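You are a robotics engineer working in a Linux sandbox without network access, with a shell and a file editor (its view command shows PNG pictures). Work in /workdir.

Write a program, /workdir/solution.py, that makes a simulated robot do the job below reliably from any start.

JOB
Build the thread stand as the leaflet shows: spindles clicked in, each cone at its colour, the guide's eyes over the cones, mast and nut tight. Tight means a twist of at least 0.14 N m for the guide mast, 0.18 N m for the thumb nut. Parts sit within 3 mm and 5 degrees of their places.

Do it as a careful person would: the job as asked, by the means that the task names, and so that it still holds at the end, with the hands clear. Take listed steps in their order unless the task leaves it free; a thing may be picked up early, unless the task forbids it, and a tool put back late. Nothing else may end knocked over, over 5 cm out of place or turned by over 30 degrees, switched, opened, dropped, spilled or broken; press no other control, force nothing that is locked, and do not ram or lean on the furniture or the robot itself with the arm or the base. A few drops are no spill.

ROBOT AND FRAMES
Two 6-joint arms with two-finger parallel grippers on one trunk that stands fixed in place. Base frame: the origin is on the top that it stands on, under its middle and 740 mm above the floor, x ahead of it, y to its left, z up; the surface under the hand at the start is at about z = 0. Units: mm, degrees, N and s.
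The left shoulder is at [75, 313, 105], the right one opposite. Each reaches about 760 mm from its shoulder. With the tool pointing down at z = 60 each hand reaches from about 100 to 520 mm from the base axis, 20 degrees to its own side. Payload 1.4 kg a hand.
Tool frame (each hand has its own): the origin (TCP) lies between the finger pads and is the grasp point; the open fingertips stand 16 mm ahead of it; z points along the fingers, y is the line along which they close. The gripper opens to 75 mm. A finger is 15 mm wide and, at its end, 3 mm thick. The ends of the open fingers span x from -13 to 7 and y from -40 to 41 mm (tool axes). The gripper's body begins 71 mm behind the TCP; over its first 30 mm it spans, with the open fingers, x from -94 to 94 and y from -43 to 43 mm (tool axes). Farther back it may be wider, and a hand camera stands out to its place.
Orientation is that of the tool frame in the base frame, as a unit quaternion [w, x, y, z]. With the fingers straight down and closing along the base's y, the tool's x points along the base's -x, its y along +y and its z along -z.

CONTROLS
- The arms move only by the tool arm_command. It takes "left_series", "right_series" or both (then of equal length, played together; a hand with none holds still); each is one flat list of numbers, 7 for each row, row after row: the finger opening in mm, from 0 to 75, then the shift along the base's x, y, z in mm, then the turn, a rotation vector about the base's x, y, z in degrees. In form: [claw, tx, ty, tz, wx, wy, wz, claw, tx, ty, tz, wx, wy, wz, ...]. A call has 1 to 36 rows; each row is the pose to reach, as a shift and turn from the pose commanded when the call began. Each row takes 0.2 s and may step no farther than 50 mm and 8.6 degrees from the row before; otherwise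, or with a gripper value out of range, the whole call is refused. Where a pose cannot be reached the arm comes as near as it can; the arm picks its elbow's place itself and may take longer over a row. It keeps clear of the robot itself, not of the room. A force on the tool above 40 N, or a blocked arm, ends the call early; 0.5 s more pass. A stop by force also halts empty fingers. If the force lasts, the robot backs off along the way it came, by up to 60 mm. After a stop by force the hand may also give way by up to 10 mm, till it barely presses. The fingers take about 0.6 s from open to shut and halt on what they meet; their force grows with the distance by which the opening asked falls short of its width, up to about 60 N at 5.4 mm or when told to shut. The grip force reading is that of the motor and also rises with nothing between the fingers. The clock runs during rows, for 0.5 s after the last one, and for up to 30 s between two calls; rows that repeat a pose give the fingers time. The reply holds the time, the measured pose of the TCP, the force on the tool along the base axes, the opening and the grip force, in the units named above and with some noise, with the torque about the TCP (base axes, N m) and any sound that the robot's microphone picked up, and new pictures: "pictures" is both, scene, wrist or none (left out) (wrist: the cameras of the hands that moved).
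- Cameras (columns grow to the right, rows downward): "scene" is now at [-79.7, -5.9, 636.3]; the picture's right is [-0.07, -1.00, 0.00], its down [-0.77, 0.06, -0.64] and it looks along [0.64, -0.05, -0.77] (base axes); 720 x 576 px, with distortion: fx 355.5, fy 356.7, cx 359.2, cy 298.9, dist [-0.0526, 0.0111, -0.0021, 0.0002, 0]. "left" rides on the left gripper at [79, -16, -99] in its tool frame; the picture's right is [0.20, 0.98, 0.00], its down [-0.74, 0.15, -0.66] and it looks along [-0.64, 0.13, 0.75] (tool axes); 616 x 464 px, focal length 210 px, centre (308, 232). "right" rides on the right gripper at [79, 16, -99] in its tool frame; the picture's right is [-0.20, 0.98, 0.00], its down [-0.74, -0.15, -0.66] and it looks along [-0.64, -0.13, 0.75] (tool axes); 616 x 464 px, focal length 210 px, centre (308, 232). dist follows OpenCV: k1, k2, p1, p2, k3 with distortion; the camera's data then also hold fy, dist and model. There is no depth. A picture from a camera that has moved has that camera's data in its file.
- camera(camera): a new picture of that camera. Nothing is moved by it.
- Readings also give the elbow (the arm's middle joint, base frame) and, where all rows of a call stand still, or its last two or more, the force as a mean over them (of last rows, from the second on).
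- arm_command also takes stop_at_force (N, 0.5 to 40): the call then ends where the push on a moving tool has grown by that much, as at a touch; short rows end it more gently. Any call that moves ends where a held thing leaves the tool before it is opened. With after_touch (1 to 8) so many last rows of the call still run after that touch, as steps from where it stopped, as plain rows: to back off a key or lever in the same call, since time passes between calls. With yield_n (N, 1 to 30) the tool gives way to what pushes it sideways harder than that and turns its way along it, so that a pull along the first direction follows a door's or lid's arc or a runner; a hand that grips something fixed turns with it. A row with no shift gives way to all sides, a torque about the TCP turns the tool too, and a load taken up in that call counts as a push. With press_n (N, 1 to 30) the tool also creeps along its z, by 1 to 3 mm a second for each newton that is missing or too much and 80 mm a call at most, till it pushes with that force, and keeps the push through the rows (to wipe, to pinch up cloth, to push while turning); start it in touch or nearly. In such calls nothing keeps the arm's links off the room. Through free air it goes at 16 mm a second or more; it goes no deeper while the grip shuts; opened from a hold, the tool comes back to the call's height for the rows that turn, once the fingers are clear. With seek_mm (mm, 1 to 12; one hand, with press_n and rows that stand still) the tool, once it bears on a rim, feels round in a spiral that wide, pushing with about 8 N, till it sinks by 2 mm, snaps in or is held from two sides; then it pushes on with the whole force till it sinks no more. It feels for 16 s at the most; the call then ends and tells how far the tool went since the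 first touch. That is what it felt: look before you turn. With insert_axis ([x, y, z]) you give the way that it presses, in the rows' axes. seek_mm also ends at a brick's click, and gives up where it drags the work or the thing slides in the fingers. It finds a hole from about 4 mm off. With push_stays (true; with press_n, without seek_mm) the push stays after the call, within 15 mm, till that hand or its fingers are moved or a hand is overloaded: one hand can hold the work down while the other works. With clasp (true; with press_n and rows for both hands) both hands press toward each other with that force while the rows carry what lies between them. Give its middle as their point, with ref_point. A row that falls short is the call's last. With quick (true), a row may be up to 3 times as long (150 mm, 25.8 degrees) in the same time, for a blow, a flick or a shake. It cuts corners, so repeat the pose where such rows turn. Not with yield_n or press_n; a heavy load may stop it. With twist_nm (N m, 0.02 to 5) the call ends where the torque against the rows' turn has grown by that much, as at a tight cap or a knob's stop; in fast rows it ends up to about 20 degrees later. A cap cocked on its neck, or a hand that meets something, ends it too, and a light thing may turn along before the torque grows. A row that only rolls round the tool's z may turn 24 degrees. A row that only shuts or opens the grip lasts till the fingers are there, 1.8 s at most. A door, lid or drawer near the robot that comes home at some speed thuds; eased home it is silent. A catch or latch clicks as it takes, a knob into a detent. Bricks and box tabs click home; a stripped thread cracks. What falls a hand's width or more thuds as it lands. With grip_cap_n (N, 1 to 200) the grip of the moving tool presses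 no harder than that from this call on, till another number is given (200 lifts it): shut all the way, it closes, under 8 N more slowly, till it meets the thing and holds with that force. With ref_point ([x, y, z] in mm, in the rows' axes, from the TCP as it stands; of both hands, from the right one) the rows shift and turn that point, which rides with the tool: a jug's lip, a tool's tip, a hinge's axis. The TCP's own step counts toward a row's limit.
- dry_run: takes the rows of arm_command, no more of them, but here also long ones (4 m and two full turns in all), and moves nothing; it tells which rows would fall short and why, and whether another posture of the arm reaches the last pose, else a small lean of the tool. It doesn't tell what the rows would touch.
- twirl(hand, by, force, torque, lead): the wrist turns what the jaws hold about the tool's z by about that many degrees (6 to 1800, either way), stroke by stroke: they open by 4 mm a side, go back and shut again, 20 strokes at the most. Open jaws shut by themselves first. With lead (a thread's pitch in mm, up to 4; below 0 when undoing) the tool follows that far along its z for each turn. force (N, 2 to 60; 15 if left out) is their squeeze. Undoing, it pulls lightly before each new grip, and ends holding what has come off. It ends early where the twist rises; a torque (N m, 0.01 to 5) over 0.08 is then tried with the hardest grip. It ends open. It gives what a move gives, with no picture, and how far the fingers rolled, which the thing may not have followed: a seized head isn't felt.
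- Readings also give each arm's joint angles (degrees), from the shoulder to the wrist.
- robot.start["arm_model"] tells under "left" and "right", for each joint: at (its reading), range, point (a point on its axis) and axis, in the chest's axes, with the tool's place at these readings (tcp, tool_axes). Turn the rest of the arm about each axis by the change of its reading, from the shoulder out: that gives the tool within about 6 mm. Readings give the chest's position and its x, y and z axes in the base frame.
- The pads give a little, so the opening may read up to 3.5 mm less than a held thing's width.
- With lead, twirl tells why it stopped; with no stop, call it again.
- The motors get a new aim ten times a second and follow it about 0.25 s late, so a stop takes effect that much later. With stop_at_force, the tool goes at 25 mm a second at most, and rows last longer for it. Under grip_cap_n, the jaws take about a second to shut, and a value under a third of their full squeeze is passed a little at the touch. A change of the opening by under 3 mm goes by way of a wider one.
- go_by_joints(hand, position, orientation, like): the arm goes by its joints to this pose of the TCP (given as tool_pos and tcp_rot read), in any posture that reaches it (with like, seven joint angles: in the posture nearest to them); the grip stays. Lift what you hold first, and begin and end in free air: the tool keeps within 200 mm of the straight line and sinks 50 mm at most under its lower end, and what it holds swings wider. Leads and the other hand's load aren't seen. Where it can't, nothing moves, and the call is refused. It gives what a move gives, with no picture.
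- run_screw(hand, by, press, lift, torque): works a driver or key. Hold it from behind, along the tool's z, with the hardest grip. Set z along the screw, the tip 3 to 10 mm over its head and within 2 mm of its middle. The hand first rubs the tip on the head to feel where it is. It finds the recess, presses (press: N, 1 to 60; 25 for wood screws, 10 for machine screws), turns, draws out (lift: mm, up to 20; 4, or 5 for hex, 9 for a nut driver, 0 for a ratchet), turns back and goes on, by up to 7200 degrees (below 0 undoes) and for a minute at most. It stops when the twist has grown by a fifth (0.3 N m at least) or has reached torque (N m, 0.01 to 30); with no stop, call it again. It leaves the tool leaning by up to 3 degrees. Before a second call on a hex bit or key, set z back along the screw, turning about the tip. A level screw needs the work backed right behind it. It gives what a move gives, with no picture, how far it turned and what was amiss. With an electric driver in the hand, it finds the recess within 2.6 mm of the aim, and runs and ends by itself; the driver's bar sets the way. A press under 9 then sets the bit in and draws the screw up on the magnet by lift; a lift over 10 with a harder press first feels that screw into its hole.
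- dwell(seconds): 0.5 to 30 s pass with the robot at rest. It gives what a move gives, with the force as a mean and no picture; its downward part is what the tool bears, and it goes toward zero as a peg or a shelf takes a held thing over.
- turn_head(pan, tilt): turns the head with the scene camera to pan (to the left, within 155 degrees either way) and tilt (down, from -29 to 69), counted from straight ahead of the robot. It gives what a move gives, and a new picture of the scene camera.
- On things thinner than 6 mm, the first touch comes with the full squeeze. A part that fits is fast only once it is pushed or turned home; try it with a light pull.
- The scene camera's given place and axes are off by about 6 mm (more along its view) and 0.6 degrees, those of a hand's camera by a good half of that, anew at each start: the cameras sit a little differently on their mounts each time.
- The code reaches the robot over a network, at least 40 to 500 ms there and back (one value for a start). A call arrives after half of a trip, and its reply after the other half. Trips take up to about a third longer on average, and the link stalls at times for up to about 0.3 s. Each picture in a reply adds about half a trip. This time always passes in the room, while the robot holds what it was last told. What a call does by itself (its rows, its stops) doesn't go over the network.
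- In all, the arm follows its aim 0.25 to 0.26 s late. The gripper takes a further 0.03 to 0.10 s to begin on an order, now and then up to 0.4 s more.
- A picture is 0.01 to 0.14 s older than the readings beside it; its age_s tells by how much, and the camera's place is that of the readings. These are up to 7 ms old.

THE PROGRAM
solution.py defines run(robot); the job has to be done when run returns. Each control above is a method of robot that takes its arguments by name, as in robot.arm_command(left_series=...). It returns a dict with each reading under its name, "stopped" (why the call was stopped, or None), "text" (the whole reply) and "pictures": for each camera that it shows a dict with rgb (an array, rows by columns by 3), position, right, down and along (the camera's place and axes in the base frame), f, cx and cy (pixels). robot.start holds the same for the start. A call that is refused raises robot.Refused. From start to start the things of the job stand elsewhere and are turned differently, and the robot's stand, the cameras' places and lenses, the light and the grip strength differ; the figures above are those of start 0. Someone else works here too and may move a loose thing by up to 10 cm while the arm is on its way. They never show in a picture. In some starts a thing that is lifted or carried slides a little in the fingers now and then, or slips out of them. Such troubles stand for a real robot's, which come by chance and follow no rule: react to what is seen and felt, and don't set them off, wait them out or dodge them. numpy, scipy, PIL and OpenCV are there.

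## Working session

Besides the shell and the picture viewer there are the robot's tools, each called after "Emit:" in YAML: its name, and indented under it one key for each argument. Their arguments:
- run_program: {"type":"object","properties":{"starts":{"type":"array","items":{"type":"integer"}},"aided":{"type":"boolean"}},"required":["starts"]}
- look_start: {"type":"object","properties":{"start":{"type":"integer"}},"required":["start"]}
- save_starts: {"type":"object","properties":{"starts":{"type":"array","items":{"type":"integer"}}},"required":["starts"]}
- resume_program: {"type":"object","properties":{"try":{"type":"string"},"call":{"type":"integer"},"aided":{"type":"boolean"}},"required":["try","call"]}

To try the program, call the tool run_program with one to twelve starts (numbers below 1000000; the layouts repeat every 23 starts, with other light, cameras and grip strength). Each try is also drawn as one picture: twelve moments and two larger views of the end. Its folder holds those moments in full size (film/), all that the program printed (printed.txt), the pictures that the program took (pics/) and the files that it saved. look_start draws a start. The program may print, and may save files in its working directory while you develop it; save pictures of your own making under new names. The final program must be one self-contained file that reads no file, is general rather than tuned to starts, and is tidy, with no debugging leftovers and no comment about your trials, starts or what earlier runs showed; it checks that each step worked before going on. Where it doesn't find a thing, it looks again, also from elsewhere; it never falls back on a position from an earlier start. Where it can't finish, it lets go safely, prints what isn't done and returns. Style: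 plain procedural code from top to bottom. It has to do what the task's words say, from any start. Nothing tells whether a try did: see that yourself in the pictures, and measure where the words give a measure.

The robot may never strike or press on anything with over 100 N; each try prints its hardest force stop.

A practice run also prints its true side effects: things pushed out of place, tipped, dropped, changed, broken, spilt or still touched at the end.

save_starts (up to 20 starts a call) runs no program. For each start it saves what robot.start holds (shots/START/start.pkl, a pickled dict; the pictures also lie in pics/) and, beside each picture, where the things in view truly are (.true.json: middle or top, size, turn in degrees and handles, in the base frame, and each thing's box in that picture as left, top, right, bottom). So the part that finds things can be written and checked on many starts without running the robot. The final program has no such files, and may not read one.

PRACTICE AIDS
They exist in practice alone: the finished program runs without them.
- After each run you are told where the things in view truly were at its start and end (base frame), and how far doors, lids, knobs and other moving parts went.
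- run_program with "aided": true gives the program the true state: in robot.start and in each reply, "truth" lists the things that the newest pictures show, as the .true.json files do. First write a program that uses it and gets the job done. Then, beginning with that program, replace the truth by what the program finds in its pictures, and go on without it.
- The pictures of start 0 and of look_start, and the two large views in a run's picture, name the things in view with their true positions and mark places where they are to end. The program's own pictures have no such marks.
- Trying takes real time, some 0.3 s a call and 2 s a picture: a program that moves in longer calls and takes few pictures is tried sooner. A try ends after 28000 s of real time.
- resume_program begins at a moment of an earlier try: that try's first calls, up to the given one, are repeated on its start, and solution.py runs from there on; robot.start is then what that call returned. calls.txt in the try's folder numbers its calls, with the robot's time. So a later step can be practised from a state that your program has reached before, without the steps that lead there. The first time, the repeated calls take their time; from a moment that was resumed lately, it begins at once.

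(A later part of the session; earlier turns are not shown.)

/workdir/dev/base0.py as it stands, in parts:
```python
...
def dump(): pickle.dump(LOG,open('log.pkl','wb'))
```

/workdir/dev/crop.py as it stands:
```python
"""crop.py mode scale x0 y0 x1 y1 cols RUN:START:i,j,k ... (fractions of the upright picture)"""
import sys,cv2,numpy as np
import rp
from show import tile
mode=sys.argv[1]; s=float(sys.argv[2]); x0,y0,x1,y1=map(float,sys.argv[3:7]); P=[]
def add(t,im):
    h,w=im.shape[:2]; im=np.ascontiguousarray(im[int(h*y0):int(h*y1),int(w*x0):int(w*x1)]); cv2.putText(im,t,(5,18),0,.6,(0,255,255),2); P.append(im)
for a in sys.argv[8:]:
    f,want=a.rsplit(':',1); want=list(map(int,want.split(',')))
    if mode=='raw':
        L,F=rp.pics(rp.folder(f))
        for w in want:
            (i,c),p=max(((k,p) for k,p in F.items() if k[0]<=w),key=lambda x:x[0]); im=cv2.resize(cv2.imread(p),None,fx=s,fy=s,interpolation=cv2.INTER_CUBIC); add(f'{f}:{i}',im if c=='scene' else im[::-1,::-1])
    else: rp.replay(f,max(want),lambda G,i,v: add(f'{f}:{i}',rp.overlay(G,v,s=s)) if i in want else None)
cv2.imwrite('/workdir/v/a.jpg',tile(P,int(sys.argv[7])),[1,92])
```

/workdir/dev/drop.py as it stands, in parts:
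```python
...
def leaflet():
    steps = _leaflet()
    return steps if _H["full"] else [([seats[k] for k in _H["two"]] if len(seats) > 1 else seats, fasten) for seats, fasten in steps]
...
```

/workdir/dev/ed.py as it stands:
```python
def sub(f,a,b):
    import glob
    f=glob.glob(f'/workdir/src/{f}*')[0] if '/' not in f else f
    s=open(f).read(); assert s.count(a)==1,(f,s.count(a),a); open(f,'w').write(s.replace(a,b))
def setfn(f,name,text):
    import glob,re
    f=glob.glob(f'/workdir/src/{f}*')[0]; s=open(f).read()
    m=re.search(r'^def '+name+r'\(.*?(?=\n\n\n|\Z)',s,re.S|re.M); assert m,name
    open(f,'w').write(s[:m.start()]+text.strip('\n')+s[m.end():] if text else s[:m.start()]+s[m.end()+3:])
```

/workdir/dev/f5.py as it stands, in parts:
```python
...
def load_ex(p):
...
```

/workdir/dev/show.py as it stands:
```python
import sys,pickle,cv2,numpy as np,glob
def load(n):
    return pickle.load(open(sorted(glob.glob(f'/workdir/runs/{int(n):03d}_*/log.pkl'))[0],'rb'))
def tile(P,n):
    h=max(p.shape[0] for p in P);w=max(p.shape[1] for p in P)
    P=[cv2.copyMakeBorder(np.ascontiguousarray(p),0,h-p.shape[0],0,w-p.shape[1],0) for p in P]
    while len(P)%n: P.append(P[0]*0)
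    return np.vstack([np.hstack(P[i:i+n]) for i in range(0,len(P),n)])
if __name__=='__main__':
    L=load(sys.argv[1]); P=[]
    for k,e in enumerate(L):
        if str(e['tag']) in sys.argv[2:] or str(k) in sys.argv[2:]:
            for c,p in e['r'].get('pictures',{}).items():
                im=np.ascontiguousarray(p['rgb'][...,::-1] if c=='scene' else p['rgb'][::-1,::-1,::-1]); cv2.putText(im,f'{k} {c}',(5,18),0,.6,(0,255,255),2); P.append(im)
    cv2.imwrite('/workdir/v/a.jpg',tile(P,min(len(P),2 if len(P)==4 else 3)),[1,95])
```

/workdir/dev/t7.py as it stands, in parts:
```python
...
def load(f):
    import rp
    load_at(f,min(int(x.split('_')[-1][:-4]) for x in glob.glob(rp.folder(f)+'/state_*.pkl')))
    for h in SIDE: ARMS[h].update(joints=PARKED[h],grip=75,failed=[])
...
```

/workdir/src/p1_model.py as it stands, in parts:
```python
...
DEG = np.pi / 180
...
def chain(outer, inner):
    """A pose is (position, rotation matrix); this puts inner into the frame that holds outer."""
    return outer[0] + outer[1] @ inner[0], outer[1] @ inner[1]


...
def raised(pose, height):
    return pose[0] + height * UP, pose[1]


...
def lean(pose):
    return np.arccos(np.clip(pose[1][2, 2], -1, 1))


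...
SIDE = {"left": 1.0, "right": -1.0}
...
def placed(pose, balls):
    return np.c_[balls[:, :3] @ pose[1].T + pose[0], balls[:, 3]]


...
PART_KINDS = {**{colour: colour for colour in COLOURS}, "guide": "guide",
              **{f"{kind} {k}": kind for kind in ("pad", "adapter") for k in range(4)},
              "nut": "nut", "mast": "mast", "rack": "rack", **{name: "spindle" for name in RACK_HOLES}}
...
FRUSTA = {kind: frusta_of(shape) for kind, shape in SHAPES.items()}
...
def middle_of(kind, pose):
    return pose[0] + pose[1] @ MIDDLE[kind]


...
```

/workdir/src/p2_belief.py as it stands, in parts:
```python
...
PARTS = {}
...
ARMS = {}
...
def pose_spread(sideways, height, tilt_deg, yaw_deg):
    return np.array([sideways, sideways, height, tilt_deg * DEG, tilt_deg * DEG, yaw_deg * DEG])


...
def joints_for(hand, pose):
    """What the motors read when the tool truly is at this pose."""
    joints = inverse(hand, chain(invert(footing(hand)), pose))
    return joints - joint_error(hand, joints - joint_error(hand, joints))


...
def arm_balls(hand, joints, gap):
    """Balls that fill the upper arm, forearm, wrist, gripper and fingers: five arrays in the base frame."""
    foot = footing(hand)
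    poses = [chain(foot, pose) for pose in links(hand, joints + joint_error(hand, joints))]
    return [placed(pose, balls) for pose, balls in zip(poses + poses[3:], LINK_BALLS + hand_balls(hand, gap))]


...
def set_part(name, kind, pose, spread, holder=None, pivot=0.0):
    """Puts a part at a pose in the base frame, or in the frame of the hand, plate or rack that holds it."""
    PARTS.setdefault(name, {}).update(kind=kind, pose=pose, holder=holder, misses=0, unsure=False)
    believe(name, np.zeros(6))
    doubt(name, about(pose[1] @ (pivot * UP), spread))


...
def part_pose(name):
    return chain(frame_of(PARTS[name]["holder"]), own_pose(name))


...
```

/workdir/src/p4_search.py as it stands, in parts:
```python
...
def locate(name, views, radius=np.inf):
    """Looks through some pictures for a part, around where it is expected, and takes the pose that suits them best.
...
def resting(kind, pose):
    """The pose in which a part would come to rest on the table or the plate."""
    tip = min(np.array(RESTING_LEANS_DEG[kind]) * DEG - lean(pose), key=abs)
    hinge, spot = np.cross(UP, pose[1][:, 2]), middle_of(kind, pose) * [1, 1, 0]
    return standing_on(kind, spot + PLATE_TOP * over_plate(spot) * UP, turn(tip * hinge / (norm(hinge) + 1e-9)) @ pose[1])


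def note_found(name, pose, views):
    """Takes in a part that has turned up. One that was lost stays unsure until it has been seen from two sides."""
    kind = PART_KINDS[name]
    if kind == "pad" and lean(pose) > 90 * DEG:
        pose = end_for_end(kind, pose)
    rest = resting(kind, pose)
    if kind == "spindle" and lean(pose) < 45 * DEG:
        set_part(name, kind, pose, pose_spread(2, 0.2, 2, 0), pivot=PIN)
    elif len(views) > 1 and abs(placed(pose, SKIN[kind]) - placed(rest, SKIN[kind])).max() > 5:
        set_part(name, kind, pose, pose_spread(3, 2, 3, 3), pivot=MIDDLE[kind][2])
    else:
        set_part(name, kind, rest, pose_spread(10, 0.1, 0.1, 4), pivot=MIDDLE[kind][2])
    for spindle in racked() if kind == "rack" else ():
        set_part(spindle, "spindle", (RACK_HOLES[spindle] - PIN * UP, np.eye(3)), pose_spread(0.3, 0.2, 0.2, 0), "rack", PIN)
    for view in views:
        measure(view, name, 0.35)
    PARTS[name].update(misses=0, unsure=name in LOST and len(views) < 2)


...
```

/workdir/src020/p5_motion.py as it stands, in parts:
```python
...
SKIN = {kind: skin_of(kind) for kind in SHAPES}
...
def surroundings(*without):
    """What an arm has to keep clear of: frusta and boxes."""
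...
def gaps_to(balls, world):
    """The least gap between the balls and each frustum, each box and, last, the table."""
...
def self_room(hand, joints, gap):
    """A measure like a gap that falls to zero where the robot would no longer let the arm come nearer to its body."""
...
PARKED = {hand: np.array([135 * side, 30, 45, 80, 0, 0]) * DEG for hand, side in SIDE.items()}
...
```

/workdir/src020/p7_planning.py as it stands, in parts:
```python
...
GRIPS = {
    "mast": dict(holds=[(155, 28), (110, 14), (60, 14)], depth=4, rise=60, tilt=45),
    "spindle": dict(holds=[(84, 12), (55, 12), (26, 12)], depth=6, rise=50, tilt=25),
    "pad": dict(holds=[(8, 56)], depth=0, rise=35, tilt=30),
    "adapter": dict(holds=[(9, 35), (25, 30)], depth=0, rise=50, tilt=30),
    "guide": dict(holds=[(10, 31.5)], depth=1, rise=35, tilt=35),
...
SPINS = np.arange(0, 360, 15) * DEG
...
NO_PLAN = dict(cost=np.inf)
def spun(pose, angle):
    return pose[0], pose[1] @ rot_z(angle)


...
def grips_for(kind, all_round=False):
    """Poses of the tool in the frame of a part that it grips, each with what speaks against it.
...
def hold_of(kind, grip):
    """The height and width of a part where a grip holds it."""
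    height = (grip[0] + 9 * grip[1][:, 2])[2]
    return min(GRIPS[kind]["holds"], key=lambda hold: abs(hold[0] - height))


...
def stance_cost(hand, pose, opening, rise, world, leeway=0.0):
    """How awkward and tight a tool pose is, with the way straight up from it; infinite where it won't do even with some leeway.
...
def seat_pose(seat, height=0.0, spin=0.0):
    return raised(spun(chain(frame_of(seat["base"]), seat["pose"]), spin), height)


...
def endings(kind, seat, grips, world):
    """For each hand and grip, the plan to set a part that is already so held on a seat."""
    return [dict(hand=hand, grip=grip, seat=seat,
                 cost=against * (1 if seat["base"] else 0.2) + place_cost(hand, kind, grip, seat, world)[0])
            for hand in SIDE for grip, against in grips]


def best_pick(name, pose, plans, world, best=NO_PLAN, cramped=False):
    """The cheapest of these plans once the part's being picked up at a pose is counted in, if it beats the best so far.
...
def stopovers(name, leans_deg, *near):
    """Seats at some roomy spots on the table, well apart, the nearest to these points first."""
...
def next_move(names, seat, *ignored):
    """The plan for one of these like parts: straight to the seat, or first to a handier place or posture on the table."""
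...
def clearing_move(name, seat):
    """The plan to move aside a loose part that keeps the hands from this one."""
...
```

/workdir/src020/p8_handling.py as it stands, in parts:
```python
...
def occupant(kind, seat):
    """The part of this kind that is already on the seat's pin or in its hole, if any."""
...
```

```bash
cat /tmp/bash_jobs.1000/174126d0bc64/stdout | sed 's/0\.\([0-9]\)/.\1/g'
```

```text
101_0082 mast 17s T -> T (1.02,.64,385,-322,94,0,-19) (.9,.57,393,-304,96,0,-29) [385,-322,95] 0 true None
101_0240 spindle 15s T -> T (.87,.49,364,30,23,90,171) (.86,.48,352,38,23,90,171) [358,31,23] 90 true ([357,32,23],90)
101_0324 spindle 9s T -> T (.93,.55,564,319,6,90,92) (.92,.55,559,328,6,90,92) [565,324,6] 90 true ([561,316,6],90)
101_0429 pad 2s F -> T (1.07,.64,431,207,19,33,-156) (1.05,.64,431,207,19,149,25) [431,207,19] 32 true ([431,208,19],147)
101_0441 pad 2s F -> T (1.06,.64,431,207,19,33,-156) (1.06,.63,431,207,19,148,25) [431,207,19] 32 true ([431,208,19],147)
101_0547 pad 2s F -> T (1.09,.65,431,208,20,148,25) (1.08,.65,431,208,20,33,-156) [431,208,20] 32 true ([431,208,19],147)
101_0672 adapter 6s T -> T (.99,.62,383,73,16,2,101) (.6,.39,381,77,16,99,87) [382,74,17] 0 true ([383,75,17],0)
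101_0738 adapter 5s T -> T (1.07,.67,517,33,13,100,-36) (.63,.42,517,32,14,82,156) [518,33,16] 99 true ([516,33,15],100)
101_0830 red 11s T -> T (.91,.5,444,-64,70,0,-50) (.91,.5,438,-79,70,0,-52) [438,-78,69] 0 true ([438,-76,70],0)
101_0897 green 13s T -> T (1.09,.66,435,-245,22,94,-176) (.7,.42,456,-242,24,95,-175) [436,-245,24] 95 true ([436,-243,23],94)
101_0972 guide 9s T -> T (.96,.57,262,-265,10,0,-148) (.52,.29,262,-265,10,179,-169) [263,-265,8] 0 true ([263,-263,8],0)
101_1045 pad 3s F -> T (1.07,.65,431,208,20,147,25) (1.07,.65,431,208,20,33,-155) [431,208,20] 32 true ([431,208,19],147)
101_1057 nut 5s T -> T (.95,.55,141,-239,15,90,-175) (.69,.38,138,-234,15,90,5) [139,-240,15] 90 true ([139,-240,15],90)
103_0295 pad 4s T -> T (1.33,.85,126,47,5,180,-117) (1.33,.84,126,47,5,0,-27) [126,47,5] 0 true ([127,45,5],0)
103_0576 red 10s T -> T (.89,.52,489,-173,22,95,-173) (.56,.35,489,-173,22,85,19) [489,-172,24] 95 true ([487,-177,23],94)
103_0726 guide 10s T -> T (.89,.58,349,-250,9,0,-159) (.56,.31,351,-250,8,180,-19) [350,-250,8] 0 true ([349,-251,8],0)
103_0788 nut 6s T -> T (1.04,.64,423,-183,10,2,-28) (.76,.47,425,-182,13,62,-165) [422,-184,12] 0 true ([422,-186,12],0)
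110_0074 mast 17s T -> T (1.05,.65,405,-544,96,0,-68) (.78,.47,399,-523,96,0,-74) [402,-540,95] 0 true None
110_0195 spindle 21s T -> T (1.1,.68,444,102,6,90,29) (1.0,.63,461,112,6,90,29) [445,102,6] 90 true ([386,186,62],0)
110_0297 spindle 18s T -> T (1.03,.66,257,135,6,90,-169) (.96,.61,275,138,6,90,-169) [255,133,6] 90 true ([264,131,6],90)
110_0424 pad 4s T -> T (1.41,.91,302,434,5,180,-132) (1.38,.88,302,434,5,0,47) [302,434,5] 0 true ([310,432,5],0)
110_0487 adapter 8s T -> T (1.07,.64,303,143,17,0,-119) (.87,.51,321,134,17,0,-1) [303,143,17] 0 true ([312,140,17],0)
110_0550 adapter 8s T -> T (1.23,.77,437,392,16,1,95) (.7,.46,438,386,16,99,-67) [437,392,17] 0 true ([444,389,17],0)
110_0607 blue 14s T -> T (.94,.55,442,-216,21,95,-68) (.63,.35,434,-199,24,95,-67) [442,-216,24] 95 true ([452,-218,23],94)
110_0690 yellow 13s T -> T (.92,.51,468,-407,24,94,170) (.74,.42,468,-390,24,94,170) [467,-409,24] 94 true ([478,-410,23],94)
110_0769 guide 11s T -> T (.89,.53,294,-251,8,2,-171) (.53,.29,294,-250,8,180,-112) [295,-250,8] 0 true ([306,-252,8],0)
110_0822 nut 6s T -> T (.99,.59,216,-388,12,0,-35) (.79,.51,218,-385,11,24,-134) [215,-387,12] 0 true None
110_0853 nut 7s T -> T (1.11,.7,349,-204,11,3,-77) (.81,.51,348,-206,13,62,128) [348,-205,12] 0 true None
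112_0580 guide 10s F -> T (.87,.51,306,55,18,8,-92) (.55,.28,305,55,18,172,90) [306,55,17] 9 true ([305,50,17],9)
112_0598 guide 10s F -> T (.88,.52,305,55,18,8,-92) (.59,.33,305,55,18,172,93) [306,55,17] 9 true ([305,50,17],9)
112_0747 guide 10s F -> T (.86,.5,305,55,18,8,-91) (.59,.33,305,55,18,172,90) [306,55,17] 10 true ([305,50,17],9)
112_0833 guide 9s F -> T (.9,.53,306,55,19,8,-89) (.62,.38,312,59,8,0,-102) [306,55,18] 9 true ([305,50,17],9)
113_0076 mast 60s T -> T (1.04,.67,206,-338,15,90,161) (.84,.54,185,-331,15,92,161) [207,-339,15] 91 true None
114_0457 adapter 6s T -> T (1.19,.76,349,240,33,1,-128) (.81,.56,348,239,29,161,120) [349,240,34] 0 true ([347,235,34],0)
114_0558 blue 14s T -> T (.92,.54,382,-107,22,95,-130) (.78,.47,391,-97,24,94,-131) [382,-107,24] 94 true ([377,-112,23],94)
114_0616 blue 14s T -> T (.96,.57,333,-146,21,95,80) (.72,.44,329,-169,24,95,81) [331,-146,24] 94 true ([326,-150,23],94)
114_0683 yellow 12s T -> T (1.02,.6,403,-65,23,94,158) (.4,.21,407,-67,24,95,-25) [403,-65,24] 95 true ([399,-70,23],94)
114_0746 green 15s T -> T (.95,.57,510,8,52,0,-164) (.28,.17,540,12,24,95,4) [508,8,52] 0 true ([504,2,53],0)
114_0844 guide 10s F -> T (.86,.51,308,12,20,9,-91) (.66,.42,308,12,20,160,84) [307,12,19] 11 true ([304,9,18],9)
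114_0857 guide 9s F -> T (.87,.53,307,12,21,9,-91) (.6,.35,308,12,19,167,45) [307,12,20] 9 true ([304,9,18],9)
114_1072 guide 11s F -> T (.89,.54,305,12,20,9,-89) (.56,.31,305,13,20,171,89) [305,13,19] 10 true ([304,9,18],9)
92_0076 mast 15s T -> T (.97,.56,405,-193,96,0,111) (.48,.25,404,-194,95,180,-91) [404,-195,96] 0 true None
92_0201 spindle 15s T -> T (.95,.54,528,199,6,90,-12) (.91,.53,529,198,6,90,172) [528,198,6] 90 true ([498,295,62],0)
92_0286 spindle 13s F -> T (1.01,.59,490,260,25,90,11) (.91,.54,490,260,25,91,-169) [489,260,25] 90 true ([495,260,26],90)
92_0344 spindle 11s F -> T (.97,.55,492,260,26,90,11) (.87,.51,492,260,26,91,-169) [490,261,26] 90 true ([495,260,26],90)
92_0413 spindle 10s F -> F (.58,.27,468,-675,3,90,-180) (.57,.27,470,-674,3,89,179) true ([495,260,26],90)
92_0569 pad 4s T -> T (1.2,.72,497,147,5,180,159) (1.19,.71,498,149,5,0,-78) [497,148,5] 0 true ([496,144,5],180)
92_0581 spindle 3s F -> F (.26,.12,409,-667,6,90,-180) (.24,.12,410,-675,1,92,-2) true ([298,106,59],0)
92_0656 adapter 6s F -> T (.92,.55,450,206,13,106,-39) (.56,.35,456,209,16,99,37) [449,205,13] 103 true ([448,202,15],100)
92_0667 spindle 15s F -> F (.71,.35,251,-670,6,90,0) (.7,.35,244,-667,6,90,-180) true ([298,106,59],0)
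92_0679 adapter 6s F -> T (.92,.53,449,205,13,106,-39) (.57,.36,456,209,16,99,32) [449,205,13] 103 true ([448,202,15],100)
92_0690 spindle 10s F -> F (.63,.3,563,-670,6,90,0) (.62,.31,544,-670,6,90,-180) true ([298,106,59],0)
92_0708 adapter 5s F -> T (.93,.53,449,206,13,104,-40) (.57,.36,453,209,16,99,33) [448,206,16] 99 true ([448,202,15],100)
92_0726 adapter 5s F -> T (.91,.53,449,205,13,102,-41) (.55,.33,444,215,16,99,31) [448,205,16] 99 true ([448,202,15],100)
92_0840 spindle 15s F -> F (.74,.41,254,103,7,90,90) (.73,.4,254,103,7,90,-90) true ([298,106,59],0)
92_0862 adapter 5s T -> T (.91,.52,449,206,13,105,-39) (.55,.35,453,209,16,99,30) [449,205,13] 103 true ([448,202,15],100)
92_0900 adapter 8s T -> T (1.03,.6,282,184,14,101,143) (.65,.43,282,184,14,81,-57) [281,183,16] 99 true ([281,181,15],100)
92_0968 red 15s T -> T (1.07,.65,561,-208,52,1,-146) (.91,.55,555,-190,52,1,-140) [561,-208,52] 0 true ([559,-210,53],0)
92_1037 yellow 13s T -> T (1.01,.62,332,-150,22,96,-51) (.5,.29,343,-170,24,95,-50) [332,-149,24] 94 true ([331,-152,23],94)
92_1104 yellow 12s T -> T (.99,.59,318,354,23,95,-53) (.36,.21,318,354,23,85,136) [318,354,24] 95 true ([319,352,23],94)
92_1165 guide 11s T -> T (.87,.53,198,-176,9,1,72) (.54,.32,201,-175,8,180,-160) [197,-176,8] 0 true ([196,-178,8],0)
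92_1181 spindle 9s F -> F (.64,.4,303,151,19,90,0) (.64,.38,396,163,14,90,0) true ([495,260,26],90)
92_1310 spindle 11s T -> F (.7,.43,391,148,23,90,-180) (.67,.41,361,148,23,90,-180) true ([495,260,26],90)
92_1321 nut 5s T -> T (.96,.54,396,-227,13,61,-27) (.64,.33,396,-228,13,117,160) [396,-227,13] 62 true ([395,-229,13],62)
92_1348 spindle 11s F -> T (.82,.48,307,160,11,91,-1) (.78,.46,306,160,11,91,-179) [308,161,13] 89 true ([495,260,26],90)
93_0074 mast 19s T -> T (1.13,.74,184,-414,96,0,-154) (.65,.43,183,-414,96,180,44) [184,-414,96] 0 true None
93_0214 spindle 15s T -> T (1.06,.66,336,-126,7,90,168) (1.0,.63,340,-127,6,90,-11) [338,-127,6] 90 true ([337,-125,6],90)
93_0364 spindle 6s T -> T (.96,.56,677,546,7,92,-26) (.94,.55,677,546,7,88,154) [677,545,6] 90 true ([676,547,6],90)
93_0425 pad 3s T -> T (1.22,.73,430,108,21,179,64) (1.21,.72,430,108,21,1,-140) [430,108,22] 0 true ([429,110,22],0)
93_0499 adapter 7s T -> T (1.24,.77,310,435,16,1,45) (.69,.42,315,428,16,99,-136) [310,435,17] 0 true ([307,436,17],0)
93_0552 adapter 8s T -> T (1.17,.71,390,203,17,0,-20) (.88,.51,393,182,17,0,-116) [391,203,17] 0 true ([389,205,17],0)
93_0607 blue 11s T -> T (.99,.58,357,-123,23,96,-163) (.79,.44,375,-116,24,95,-164) [357,-123,24] 95 true ([356,-123,23],94)
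93_0691 yellow 13s T -> T (.99,.59,414,-373,52,0,-10) (.28,.16,437,-388,24,94,-27) [414,-376,53] 0 true ([414,-374,53],0)
93_0763 guide 10s F -> T (.91,.56,297,-112,9,175,103) (.53,.27,297,-112,9,5,-71) [297,-113,9] 175 true ([296,-112,9],175)
93_0781 guide 10s F -> T (.91,.56,297,-112,9,175,103) (.55,.29,297,-112,9,5,-68) [297,-113,9] 175 true ([296,-112,9],175)
93_0799 guide 10s F -> T (.9,.56,297,-111,9,175,100) (.54,.28,297,-111,9,5,-83) [296,-113,9] 175 true ([296,-112,9],175)
93_0894 guide 9s T -> T (.92,.56,296,-112,9,175,103) (.54,.28,297,-112,9,5,-70) [296,-113,9] 175 true ([296,-112,9],175)
95_0054 mast 43s T -> T (.93,.54,144,-331,96,1,9) (.6,.35,153,-349,96,0,-22) [143,-328,96] 0 true None
95_0252 spindle 13s T -> T (.83,.48,481,87,6,90,-90) (.81,.45,488,51,6,90,-133) [465,96,4] 88 true ([503,55,6],90)
95_0331 pad 3s T -> T (1.16,.72,535,33,6,180,116) (1.16,.71,535,33,6,0,165) [536,32,5] 0 true ([537,33,5],0)
95_0363 spindle 15s T -> T (.93,.56,514,47,6,90,-113) (.93,.56,506,53,6,90,-113) [508,52,6] 90 true ([509,53,6],90)
95_0402 pad 3s T -> T (1.24,.77,534,33,4,179,-20) (1.24,.75,537,32,5,0,4) [535,33,5] 0 true ([535,33,5],0)
95_0448 adapter 7s T -> T (1.24,.77,410,482,17,0,29) (.97,.59,426,467,17,0,13) [410,482,17] 0 true ([412,483,17],0)
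95_0481 adapter 7s T -> T (1.2,.73,450,239,17,0,14) (.96,.57,453,221,17,0,-40) [449,241,17] 0 true ([451,241,17],0)
95_0519 spindle 15s T -> T (1.07,.67,503,52,6,90,-113) (1.03,.65,510,56,6,90,67) [503,52,6] 90 true ([505,55,6],90)
95_0559 adapter 7s T -> T (1.27,.8,432,400,17,1,-31) (1.04,.66,456,392,17,0,-41) [432,400,17] 0 true ([432,402,17],0)
95_0661 blue 13s T -> T (1.05,.63,447,-325,52,0,168) (.41,.22,451,-292,24,94,75) [447,-324,53] 0 true ([448,-323,53],0)
95_0723 guide 11s T -> T (.93,.56,263,-187,8,1,-176) (.59,.36,263,-187,8,179,0) [263,-187,8] 0 true ([264,-186,8],0)
95_0792 nut 6s T -> T (1.1,.68,242,-326,11,1,17) (.84,.52,240,-323,13,62,-109) [242,-326,12] 0 true ([243,-324,12],0)
104_0076 mast 40s T -> T (1.03,.63,201,-299,15,91,-179) (.79,.49,234,-298,15,91,-1) [201,-298,15] 91 true None
104_0543 pad 3s T -> T (1.27,.78,283,34,22,180,63) (1.24,.76,283,34,22,0,-113) [282,33,22] 0 true ([281,40,22],180)
104_0560 spindle 2s F -> F (.24,.16,470,79,6,90,-79) (.24,.16,439,254,62,0,-140) true ([248,-56,59],0)
104_0629 pad 3s T -> T (1.29,.81,113,148,5,179,-82) (1.28,.8,114,149,5,0,95) [113,148,5] 0 true ([109,153,5],0)
104_0646 spindle 7s F -> F (.74,.44,438,255,62,2,131) (.63,.37,438,255,62,178,-44) true ([442,350,62],0)
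104_0720 adapter 5s F -> T (1.07,.66,450,228,34,102,-100) (.68,.43,450,228,34,79,92) [450,228,35] 100 true ([446,235,35],100)
104_0732 spindle 2s F -> F (.21,.15,449,323,86,123,-88) (.15,.08,443,298,62,0,-143) true ([248,-56,59],0)
104_0750 adapter 5s F -> T (.94,.57,450,230,34,102,-101) (.76,.48,451,235,35,64,71) [450,229,35] 103 true ([446,235,35],100)
104_0763 spindle 3s F -> F (.25,.19,437,255,59,3,136) (.16,.09,437,255,59,177,-43) true ([248,-56,59],0)
104_0836 spindle 9s F -> F (.6,.34,253,-108,7,91,-1) (.58,.33,252,-109,7,90,179) true ([248,-56,59],0)
104_0859 adapter 6s F -> T (1.08,.67,450,227,34,101,-100) (.7,.46,450,227,34,79,92) [450,227,35] 100 true ([446,235,35],100)
104_0981 adapter 6s T -> T (1.14,.68,240,269,17,0,12) (1.13,.68,240,281,17,0,6) [238,279,17] 0 true ([233,284,17],0)
104_0994 adapter 6s F -> T (1.07,.66,450,228,34,101,-101) (.74,.46,450,228,34,79,92) [450,227,35] 100 true ([446,235,35],100)
104_1013 adapter 1s F -> F (-.01,.0,478,247,20,108,42) (-.01,.0,474,246,26,114,25) true ([446,235,35],100)
104_1031 spindle 3s F -> F (.23,.15,438,254,62,0,-158) (.22,.16,479,115,10,99,101) true ([248,-56,59],0)
104_1042 adapter 4s F -> F (.36,.23,269,731,10,85,97) (.35,.23,252,731,16,99,180) true ([233,284,17],0)
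104_1165 red 10s T -> T (1.0,.59,615,-308,23,95,-44) (.88,.51,605,-293,24,94,-46) [617,-310,24] 95 true ([617,-298,23],94)
104_1177 adapter 1s F -> F (.24,.11,450,252,29,129,-13) (.11,.12,453,247,31,102,78) true ([446,235,35],100)
104_1296 green 11s T -> T (.97,.56,372,-91,39,95,-15) (.46,.27,372,-90,40,83,177) [372,-91,41] 94 true ([371,-84,40],94)
104_1312 adapter 5s T -> T (1.07,.67,450,228,34,102,-103) (.74,.49,450,228,34,79,86) [450,227,35] 99 true ([446,235,35],100)
104_1448 adapter 4s F -> F (.55,.3,290,-128,10,90,11) (.54,.31,287,-127,12,112,-134) true ([446,235,35],100)
104_1465 spindle 9s T -> T (.86,.51,420,-59,6,90,89) (.86,.51,417,-32,6,90,90) [417,-51,4] 90 true ([433,263,62],2)
104_1484 guide 9s F -> T (.88,.53,283,-131,11,171,102) (.52,.29,282,-133,8,0,-96) [284,-131,10] 171 true ([284,-124,11],171)
104_1565 spindle 20s T -> F (.72,.44,339,-120,16,90,-1) (.71,.43,339,-121,16,90,179) true ([433,263,62],2)
104_1581 adapter 5s F -> F (.59,.34,291,-127,9,94,9) (.57,.32,284,-130,14,145,-24) true ([446,235,35],100)
104_1604 guide 7s F -> T (.81,.46,284,-131,12,171,101) (.71,.44,284,-132,23,9,-77) [284,-131,11] 172 true ([284,-124,11],171)
104_1692 adapter 4s F -> F (.55,.33,283,-125,8,107,145) (.44,.26,286,-128,8,98,-131) true ([446,235,35],100)
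104_1715 guide 6s F -> F (.29,.15,275,-11,44,37,-123) (.28,.16,282,-17,45,3,161) true ([284,-124,11],171)
104_1791 adapter 3s F -> F (.31,.13,120,365,16,99,-3) (.31,.1,108,361,29,140,13) true ([446,235,35],100)
104_1863 adapter 3s F -> F (.41,.09,91,278,27,156,119) (.37,.16,101,281,25,124,-123) true ([446,235,35],100)
108_0076 mast 17s T -> T (1.15,.73,192,-397,96,0,-11) (.76,.48,210,-388,96,0,21) [192,-397,95] 0 true None
108_0194 spindle 22s T -> T (.97,.58,398,50,23,90,-138) (.89,.53,397,49,23,90,42) [398,50,23] 90 true ([454,183,62],0)
97_0077 mast 95s F -> T (.87,.51,302,-92,25,94,-129) (.67,.39,309,-95,15,91,-125) [302,-93,25] 94 true None
97_0094 mast 1s F -> F (-.01,.0,312,-84,25,96,-107) (-.01,.0,312,-84,25,84,73) true None
97_0107 mast 2s F -> F (.24,.16,230,-573,31,80,46) (.21,.16,231,-576,32,100,-133) true None
97_0185 mast 17s F -> F (.5,.34,553,-709,40,72,135) (.48,.33,589,-728,31,107,-41) true None
97_0209 mast 101s F -> T (.86,.51,303,-93,25,94,-129) (.68,.42,310,-86,25,87,51) [302,-93,25] 94 true None
97_0231 mast 124s F -> F (.5,.32,243,43,19,88,92) (.47,.3,312,157,23,90,180) true None
97_0283 mast 162s F -> T (.9,.58,302,-93,26,94,-129) (.64,.43,297,-111,15,91,-129) [302,-93,25] 94 true None
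97_0370 mast 41s F -> F (.42,.3,222,-741,55,58,88) (.42,.25,224,-664,27,98,-4) true None
97_0443 mast 24s F -> F (.51,.36,521,-732,35,73,144) (.46,.31,564,-730,49,76,141) true None
97_0516 mast 16s F -> F (.51,.35,572,-737,41,79,147) (.49,.32,572,-737,41,101,-30) true None
97_0564 mast 147s T -> T (.9,.57,302,-93,25,94,-129) (.65,.43,291,-110,15,91,-130) [302,-94,25] 94 true None
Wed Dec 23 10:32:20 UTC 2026
```

```bash
cd /workdir/dev; export OMP_NUM_THREADS=1 OPENBLAS_NUM_THREADS=1; cat t7.py; python3 - <<'E'
from ed import *
sub('p4','placed(rest, SKIN[kind])).max() > 5','placed(rest, SKIN[kind])).max() > 6')
E
cat > f6.py <<'E'
"""locate (cached) and then plan: f6.py case..."""
__name__='x'; exec(open('f5.py').read())
for a in sys.argv[1:]:
    E=load_ex(f'ex/20_{a}.pkl'); n=E['name']; kind=PART_KINDS[n]; c=f'ex/pose_{a}.pkl'
    if os.path.exists(c): set_part(n,kind,pickle.load(open(c,'rb')),pose_spread(1,1,1,1))
    else:
        set_part(n,kind,E['pose'],pose_spread(1,1,1,1)); PARTS[n]['misses']=1; locate(n,E['V'],70); pickle.dump(part_pose(n),open(c,'wb'))
    for p in PARTS.values(): p['misses']=0
    for h in SIDE: ARMS[h]['joints']=PARKED[h]
    seat=next(s for seats,_ in leaflet() for k,s in seats if k==kind and not occupant(k,s)); out=[]; t=time.time()
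    for _ in range(6):
        plan=next_move([n],seat)
        if plan is NO_PLAN: plan=clearing_move(n,seat)
        if plan is NO_PLAN: out.append('NONE'); break
        m=plan['name']; tool=chain(part_pose(m),plan['grip']); tilt=np.arctan2(-plan["grip"][1][2,0],-plan["grip"][1][2,2])/DEG
        out.append(f"{m}/{plan['hand'][0]} c{plan['cost']:.0f} t{tilt:.0f} h{hold_of(PART_KINDS[m],plan['grip'])[0]} tool{180-lean(tool)/DEG:.0f} ->{'seat' if plan['seat'] is seat else (plan['seat']['pose'][0][:2].round().tolist(),round(lean(plan['seat']['pose'])/DEG))}")
        if plan['seat'] is seat: break
        set_part(m,PART_KINDS[m],resting(PART_KINDS[m],plan['seat']['pose']),pose_spread(1,1,1,1))
    print(a,f'{time.time()-t:.0f}s',*out,sep=' | ',flush=True)
E
(python3 f6.py 92_0286 92_0656 93_0763 101_0429 104_0720 104_1484 112_0580 114_0844 > o1.txt 2>&1 &  python3 f6.py 97_0077 113_0076 93_0364 95_0519 > o2.txt 2>&1; wait); cat o1.txt o2.txt
```

```text
"""offline planning: t7.py RUN:START [fall]"""
exec(open('lib.py').read())
I=np.eye(3)
def load(f):
    import rp
    load_at(f,min(int(x.split('_')[-1][:-4]) for x in glob.glob(rp.folder(f)+'/state_*.pkl')))
    for h in SIDE: ARMS[h].update(joints=PARKED[h],grip=75,failed=[])
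def tl(p): return f"{p['name'][:3]} {p['hand'][0].upper()}{np.arctan2(-p['grip'][1][2,0],-p['grip'][1][2,2])/DEG:.0f}h{hold_of(PARTS[p['name']]['kind'],p['grip'])[0]}o{p['opening']}r{np.arcsin(chain(part_pose(p['name']),p['grip'])[1][2,1])/DEG:.0f}/{p['cost']:.0f}" if 'grip' in p else 'NONE'
if __name__=='__main__':
  for i in sys.argv[1:]:
    load(i)
    steps=[[('mast',seat_on('plate',[0,0,0],13))]]+[[(k or COLOURS[c],seat_on('plate',56*CORNERS[c]+z*UP,d,s)) for c in range(4)] for k,z,d,s in (('spindle',-11,11,0),('pad',0,95,32),('adapter',10,85,22),(None,10,85,0))]+[[('guide',seat_on('plate',[0,0,165],26))],[('nut',seat_on('plate',[0,0,181],10))]]
    t0=time.time()
    for si,step in enumerate(steps):
      rng=np.random.default_rng([int(os.environ.get('SEED',0)),int(i.split(':')[1]),si])
      victim=rng.integers(len(step))
      for j,(k,seat) in enumerate(hardest_first(step)):
        names=[n for n in PARTS if PARTS[n]['kind']==k and PARTS[n]['holder']!='plate']; t=time.time()
        if not names: set_part(next(n for n in PART_KINDS if PART_KINDS[n]==k and n not in PARTS),k,seat['pose'],pose_spread(1,1,1,1),'plate'); continue
        s=k[:2]+':'; p={}
        fall=os.environ.get('FALL') and j==victim and k[:2] in os.environ.get('K',k)
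        if fall:
            names=names[:1]; n=names[0]; a=rng.choice([x for x in RESTING_LEANS_DEG[k] if x]) if k not in('pad','guide') else 0; p0=part_pose(n)[0]
            for _ in range(200):
                u=rng.random()**.6; sp=(p0*u+(1-u)*seat_pose(seat)[0]+rng.normal(0,45,3))*[1,1,0]; y=rng.uniform(0,360); P=standing_on(k,sp+17*over_plate(sp)*UP,rot_z(y*DEG)@rot_y(a*DEG))
                if gaps_to(placed(P,SKIN[k]),surroundings(n))[:-1].min()>-1 and gaps_to(np.vstack([placed(part_pose(o),SKIN[PARTS[o]['kind']]) for o in PARTS if o!=n]),(frusta_at(k,P),[]))[:-1].min()>-1: break
            forget(n); set_part(n,k,P,pose_spread(1,1,1,1)); s+=f"fell{a}@{sp[:2].round()}{'P'*int(over_plate(sp))}y{y:.0f} "
        for _ in range(6 if fall or not os.environ.get('FALL') else 0):
            p=next_move(names,seat)
            if p is NO_PLAN: p=clearing_move(names[0],seat)
            s+=tl(p)
            if 'grip' not in p or p['seat'] is seat: break
            kk=PARTS[p['name']]['kind']; s+=f">{middle_of(kk,p['seat']['pose'])[:2]}l{lean(p['seat']['pose'])/DEG:.0f} "; set_part(p['name'],kk,resting(kk,p['seat']['pose']),pose_spread(1,1,1,1))
        if p is NO_PLAN: pickle.dump(({x:globals()[x] for x in ("BELIEF","PARTS","ARMS","LOST","BOXES")},names[0],seat),open(f'/tmp/none_{i[3:]}_{k}.pkl','wb'))
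        if p and (os.environ.get('ALL') or 'NONE' in s or '>' in s or 'fell' in s or p['cost']>6): print(i,s+f" ({time.time()-t:.0f}s)",flush=True)
        set_part(p.get('name',names[0]),k,seat['pose'],pose_spread(1,1,1,1),'plate')
92_0286 | 19s | spindle 1/l c15 t115 h84 tool27 ->([236.0, 454.0], 90) | spindle 1/l c7 t65 h84 tool25 ->seat
92_0656 | 13s | adapter 1/l c11 t110 h9 tool11 ->([322.0, 355.0], 99) | adapter 1/l c5 t65 h9 tool34 ->seat
93_0763 | 38s | NONE
101_0429 | 1s | pad 2/r c6 t20 h8 tool52 ->seat
104_0720 | 1s | adapter 1/l c6 t60 h9 tool41 ->seat
104_1484 | 35s | NONE
112_0580 | 0s | guide/l c2 t30 h10 tool27 ->seat
114_0844 | 0s | guide/l c4 t30 h10 tool28 ->seat
97_0077 | 1s | mast/l c7 t95 h155 tool10 ->seat
113_0076 | 10s | NONE
93_0364 | 34s | NONE
95_0519 | 8s | spindle 1/r c10 t-60 h84 tool30 ->seat
```

```bash
cd /workdir/dev; export OMP_NUM_THREADS=1 OPENBLAS_NUM_THREADS=1; sed -i 's/^for a in sys.argv\[1:\]:/exec(os.environ.get("X",""))\nfor a in sys.argv[1:]:/' f6.py
(X='RELEASE_LEANS_DEG["guide"]=[0,55,70,180]' python3 f6.py 93_0763 104_1484 > o1.txt 2>&1 & X='GRIPS["mast"]["holds"]=[(155,28),(120,14),(95,14),(70,14),(40,14)]' python3 f6.py 113_0076 > o2.txt 2>&1; wait); cat o1.txt o2.txt; python3 f5.py 20_113_0076; python3 crop.py 1 1 0 0 616 464 3 20:113:76,79,82
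```

```text
93_0763 | 24s | guide/l c23 t-130 h10 tool46 ->([346.0, 307.0], 70) | guide/l c1 t30 h10 tool30 ->seat
104_1484 | 83s | guide/r c31 t-150 h10 tool39 ->([430.0, -240.0], 180) | guide/r c25 t-135 h10 tool45 ->([266.0, -247.0], 70) | guide/l c1 t40 h10 tool40 ->seat
113_0076 | 14s | NONE
113_0076 mast 52s T -> T (1.04,0.67,206,-338,15,90,161) (0.84,0.54,185,-331,15,92,161) [207, -339, 15] 91 true None
Traceback (most recent call last):
  File "solution.py", line 2409, in run
    try: _run(_Logged(robot))
         ~~~~^^^^^^^^^^^^^^^^
  File "solution.py", line 2352, in run
    seed = int(robot.start["pictures"]["scene"]["rgb"].astype(np.int64).sum())
               ~~~~~~~~~~~~~~~~~~~~~~~~~~~~~~~~^^^^^^^
KeyError: 'rgb'

calls 1 cpu 0 real 0Traceback (most recent call last):
  File "/workdir/dev/crop.py", line 15, in <module>
    cv2.imwrite('/workdir/v/a.jpg',tile(P,int(sys.argv[7])),[1,92])
                                   ~~~~^^^^^^^^^^^^^^^^^^^^
  File "/workdir/dev/show.py", line 5, in tile
    h=max(p.shape[0] for p in P);w=max(p.shape[1] for p in P)
ValueError: max() iterable argument is empty
```

View /workdir/v/a.jpg

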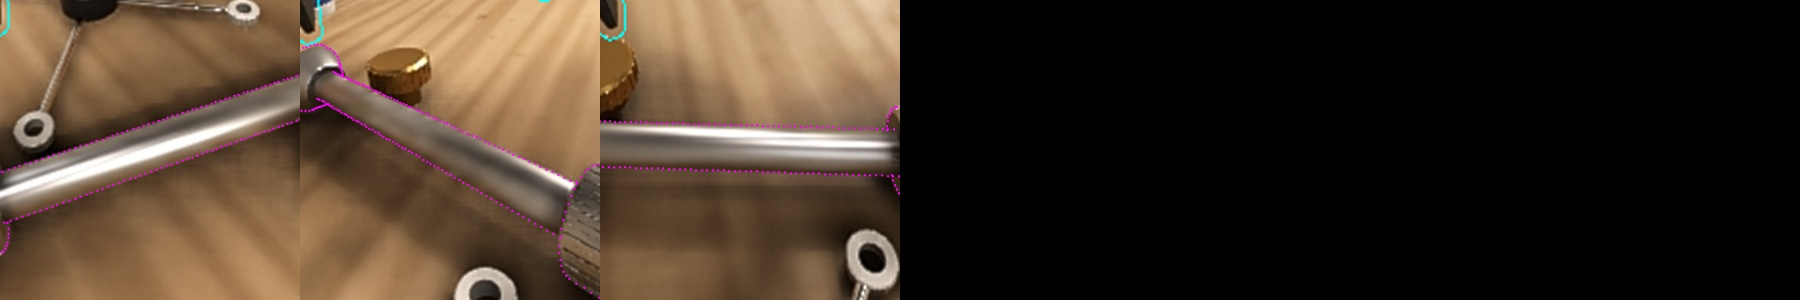

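```bash
cd /workdir/dev; export OMP_NUM_THREADS=1 OPENBLAS_NUM_THREADS=1; cat > q.py <<'E'
__name__='x'; exec(open('f5.py').read())
a='113_0076'; E=load_ex(f'ex/20_{a}.pkl'); n=kind='mast'; set_part(n,kind,pickle.load(open(f'ex/pose_{a}.pkl','rb')),pose_spread(1,1,1,1))
for p in PARTS.values(): p['misses']=0
print({k:part_pose(k)[0].round().tolist() for k in PARTS if part_pose(k)[0][1]<-100})
W=surroundings(n); names=[k for k in PARTS if k not in('rack',n) for _ in FRUSTA[PARTS[k]['kind']]]+['post']*8+['wall','leaf','plate','rack','table']
for hand in ['right']:
  for g,ag in grips_for(kind,True):
    for sp in SPINS:
        t=chain(spun(part_pose(n),sp),g)
        if abs(t[1][2,1])<.13 and t[1][2,2]<-.5:
            J=[joints_for(hand,raised(t,h)) for h in (60,0)]; b=arm_balls(hand,J[1],24); body=gaps_to(np.vstack(b[1:4]),W); f=gaps_to(b[4],W)
            if min(map(joint_margin,J))>-10*DEG: print(hold_of(kind,g)[0],round(np.arctan2(-g[1][2,0],-g[1][2,2])/DEG),(J[1]/DEG).round(),'body %.0f'%body.min(),names[body.argmin()],'fing %.0f'%f.min(),names[f.argmin()],'self',[round(self_room(hand,j,24)) for j in J],'%.1f'%stance_cost(hand,t,24,60,W))
seat=leaflet()[0][0][0][1]
loose = [other for other, part in PARTS.items() if part["kind"] in GRIPS and not part["holder"] and other != n]
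w=next_move([n],seat,*loose); print({k:v for k,v in w.items() if k not in('seat','grip')}, hold_of(kind,w['grip']) if 'grip' in w else '')
E
python3 q.py
```

```text
{'red': [453.0, -311.0, 0.0], 'blue': [432.0, -505.0, -0.0], 'green': [476.0, -220.0, 0.0], 'yellow': [535.0, -412.0, 0.0], 'guide': [240.0, -248.0, 0.0], 'nut': [254.0, -385.0, -0.0], 'mast': [297.0, -370.0, 17.0]}
155 -120 [-13.   5. 137.  66.   2.   5.] body 5 nut fing -6 nut self [3, -34] inf
155 -115 [-13.  -0. 139.  64.   2.   6.] body 11 post fing 1 nut self [-4, -51] inf
155 -110 [-13.  -6. 142.  63.   3.   6.] body 1 post fing 5 table self [-12, -67] inf
155 -105 [-12. -12. 144.  62.   3.   7.] body -7 post fing 5 table self [-20, -81] inf
155 -100 [-11. -19. 146.  61.   3.   7.] body -12 post fing 5 table self [-29, -91] inf
155 -95 [-11. -25. 149.  60.   4.   8.] body -19 post fing 5 table self [-37, -95] inf
155 -90 [-10. -32. 151.  59.   5.   9.] body -26 post fing 5 table self [-44, -92] inf
155 -85 [ -9. -38. 153.  59.   5.  10.] body -32 post fing 5 table self [-51, -82] inf
155 -80 [ -7. -46. 155.  60.   7.  11.] body -29 post fing 5 table self [-56, -89] inf
155 -75 [ -5. -53. 156.  60.   8.  13.] body -25 post fing 4 table self [-58, -117] inf
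155 -70 [ -2. -60. 158.  62.  10.  15.] body -26 post fing 4 table self [-57, -127] inf
155 -65 [  3. -68. 159.  64.  13.  19.] body -27 post fing 4 table self [-51, -114] inf
155 -60 [ 11. -75. 160.  67.  19.  25.] body -28 post fing 3 table self [-39, -117] inf
155 -55 [ 27. -79. 161.  71.  28.  39.] body -29 post fing 3 table self [-64, -132] inf
155 -50 [ 61. -74. 162.  83.  43.  76.] body -30 post fing -1 post self [-80, -152] inf
155 35 [152.  10. 166.  57.  10.  -7.] body -53 post fing -33 table self [-225, -241] inf
155 40 [151.   0. 167.  61.  10.  -8.] body -54 post fing -32 post self [-204, -245] inf
155 45 [149. -10. 168.  66.  10. -10.] body -57 post fing -35 post self [-197, -250] inf
155 50 [147. -21. 168.  71.  11. -12.] body -61 post fing -35 post self [-205, -254] inf
155 55 [144. -32. 168.  77.  11. -15.] body -65 post fing -40 post self [-190, -258] inf
155 75 [ 83. -68. 162.  89.  17. -78.] body -61 post fing -46 post self [-156, -223] inf
155 80 [  42.  -71.  161.   85.   13. -120.] body -54 post fing -46 post self [-158, -218] inf
110 -110 [-14.   3. 132.  63.   3.   5.] body 28 nut fing 4 nut self [59, 26] 3.1
110 -100 [-13.  -8. 138.  58.   4.   6.] body 14 post fing 6 table self [36, -18] inf
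110 -90 [-12. -19. 144.  53.   5.   6.] body -5 post fing 6 table self [7, -67] inf
110 -80 [-11. -32. 150.  50.   6.   7.] body -20 post fing 5 table self [-27, -87] inf
110 -70 [ -8. -45. 155.  48.   8.   9.] body -29 post fing 5 table self [-63, -145] inf
110 -60 [ -5. -60. 161.  49.  11.  11.] body -33 post fing 4 table self [-92, -167] inf
110 -50 [  2. -77. 165.  52.  17.  15.] body -34 post fing 4 table self [-99, -166] inf
110 -40 [ 20. -92. 168.  60.  32.  26.] body -34 post fing 4 table self [-161, -146] inf
110 40 [137. -13. 176.  63.  21. -18.] body -69 post fing -24 table self [-231, -297] inf
110 60 [  59.  -77.  169.   81.   33. -105.] body -50 post fing -20 post self [-137, -224] inf
60 -140 [-16.  41. 101.  86.   2.   3.] body -9 table fing -20 table self [142, 178] inf
60 -130 [-15.  32. 107.  79.   2.   4.] body 10 table fing -8 nut self [151, 178] inf
60 -120 [-15.  23. 113.  72.   3.   4.] body 29 table fing -8 nut self [154, 167] inf
60 -110 [-14.  13. 120.  65.   3.   4.] body 45 nut fing -4 nut self [147, 142] inf
60 -100 [-14.   3. 127.  57.   4.   5.] body 51 nut fing -3 nut self [130, 105] inf
60 -90 [-13.  -7. 135.  50.   5.   5.] body 40 post fing -2 nut self [102, 47] inf
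60 -80 [-13. -18. 142.  44.   6.   5.] body 23 post fing 1 nut self [62, -11] inf
60 -70 [-11. -29. 150.  38.   7.   6.] body 9 post fing 4 nut self [11, -50] inf
60 -60 [-10. -42. 157.  33.   8.   6.] body -1 post fing 5 nut self [-40, -78] inf
60 -50 [ -8. -56. 164.  30.  11.   7.] body -8 post fing 5 table self [-92, -96] inf
{'cost': inf} 
```

```bash
cd /workdir/dev; export OMP_NUM_THREADS=1 OPENBLAS_NUM_THREADS=1; cat > q.py <<'E'
__name__='x'; exec(open('f5.py').read())
a='113_0076'; E=load_ex(f'ex/20_{a}.pkl'); n=kind='mast'; set_part(n,kind,pickle.load(open(f'ex/pose_{a}.pkl','rb')),pose_spread(1,1,1,1))
for p in PARTS.values(): p['misses']=0
seat=leaflet()[0][0][0][1]; W=surroundings(n); G=grips_for(kind,True); print(part_pose('plate')[0])
def tl(p): return f"{p['hand'][0]}{np.arctan2(-p['grip'][1][2,0],-p['grip'][1][2,2])/DEG:.0f}h{hold_of(kind,p['grip'])[0]}/{p['cost']:.0f}" if 'grip' in p else '-'
F=endings(kind,seat,G,W); print([tl(p) for p in F if p['cost']<99])
for st in stopovers(n,[0,91],part_pose(n)[0],seat_pose(seat)[0]):
    e=endings(kind,st,G,W)
    print(middle_of(kind,st['pose']).round(),round(np.arctan2(*st['pose'][1][1::-1,2])/DEG),'in',tl(best_pick(n,part_pose(n),e,W,cramped=True)),'out',tl(best_pick(n,st['pose'],F,W)))
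E
python3 q.py
```

```text
[355.14 -51.58  17.15]
['l-85h155/9', 'l-80h155/8', 'l-75h155/7', 'l-70h155/7', 'l-65h155/7', 'l-60h155/7', 'l-55h155/7', 'l-50h155/8', 'l-45h155/8', 'l-40h155/8', 'l-35h155/8', 'l-30h155/8', 'l30h155/1', 'l35h155/0', 'l40h155/0', 'l45h155/0', 'l50h155/0', 'l55h155/0', 'l60h155/0', 'l65h155/0', 'l70h155/1', 'l75h155/1', 'l80h155/1', 'l85h155/2', 'l90h155/2', 'l95h155/3', 'l-80h110/23', 'l-70h110/22', 'l-60h110/22', 'l-50h110/22', 'l-40h110/22', 'l-30h110/23', 'l-20h110/23', 'l40h110/15', 'l50h110/15', 'l60h110/15', 'l70h110/16', 'l80h110/17', 'l90h110/21', 'l-60h60/38', 'l-50h60/37', 'l-30h60/37', 'l70h60/33', 'r-80h155/13', 'r-75h155/7', 'r-70h155/7', 'r-65h155/7', 'r-60h155/7', 'r-55h155/7', 'r-50h155/7', 'r-45h155/7', 'r-40h155/7', 'r-35h155/7', 'r-30h155/7', 'r-25h155/8', 'r20h155/2', 'r25h155/1', 'r30h155/0', 'r35h155/0', 'r40h155/0', 'r45h155/0', 'r50h155/0', 'r55h155/0', 'r60h155/0', 'r65h155/0', 'r70h155/1', 'r75h155/1', 'r80h155/1', 'r85h155/2', 'r90h155/3', 'r95h155/3', 'r-70h110/22', 'r-60h110/22', 'r-50h110/21', 'r-40h110/21', 'r-30h110/22', 'r-20h110/22', 'r-10h110/22', 'r40h110/15', 'r50h110/15', 'r60h110/15', 'r70h110/16', 'r80h110/17', 'r90h110/21', 'r-60h60/38', 'r-50h60/36', 'r-30h60/36', 'r70h60/33']
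[390. 540.  96.] 0 in - out l45h155/0
[170. 540.  96.] 0 in - out l45h155/0
[390. 540.  15.] 0 in - out l95h155/5
[390. 540.  15.] 60 in - out l90h110/23
[390. 540.  15.] 120 in - out l80h155/3
[390. 540.  15.] 180 in - out l-65h155/7
[390. 540.  15.] -120 in - out l-65h155/7
[390. 540.  15.] -60 in - out l70h155/2
[170. 540.  15.] 0 in - out l75h155/2
[170. 540.  15.] 60 in - out l85h155/2
[170. 540.  15.] 120 in - out l80h155/2
[170. 540.  15.] 180 in - out l65h155/1
[170. 540.  15.] -120 in - out l-80h155/8
[170. 540.  15.] -60 in - out l70h155/2
```

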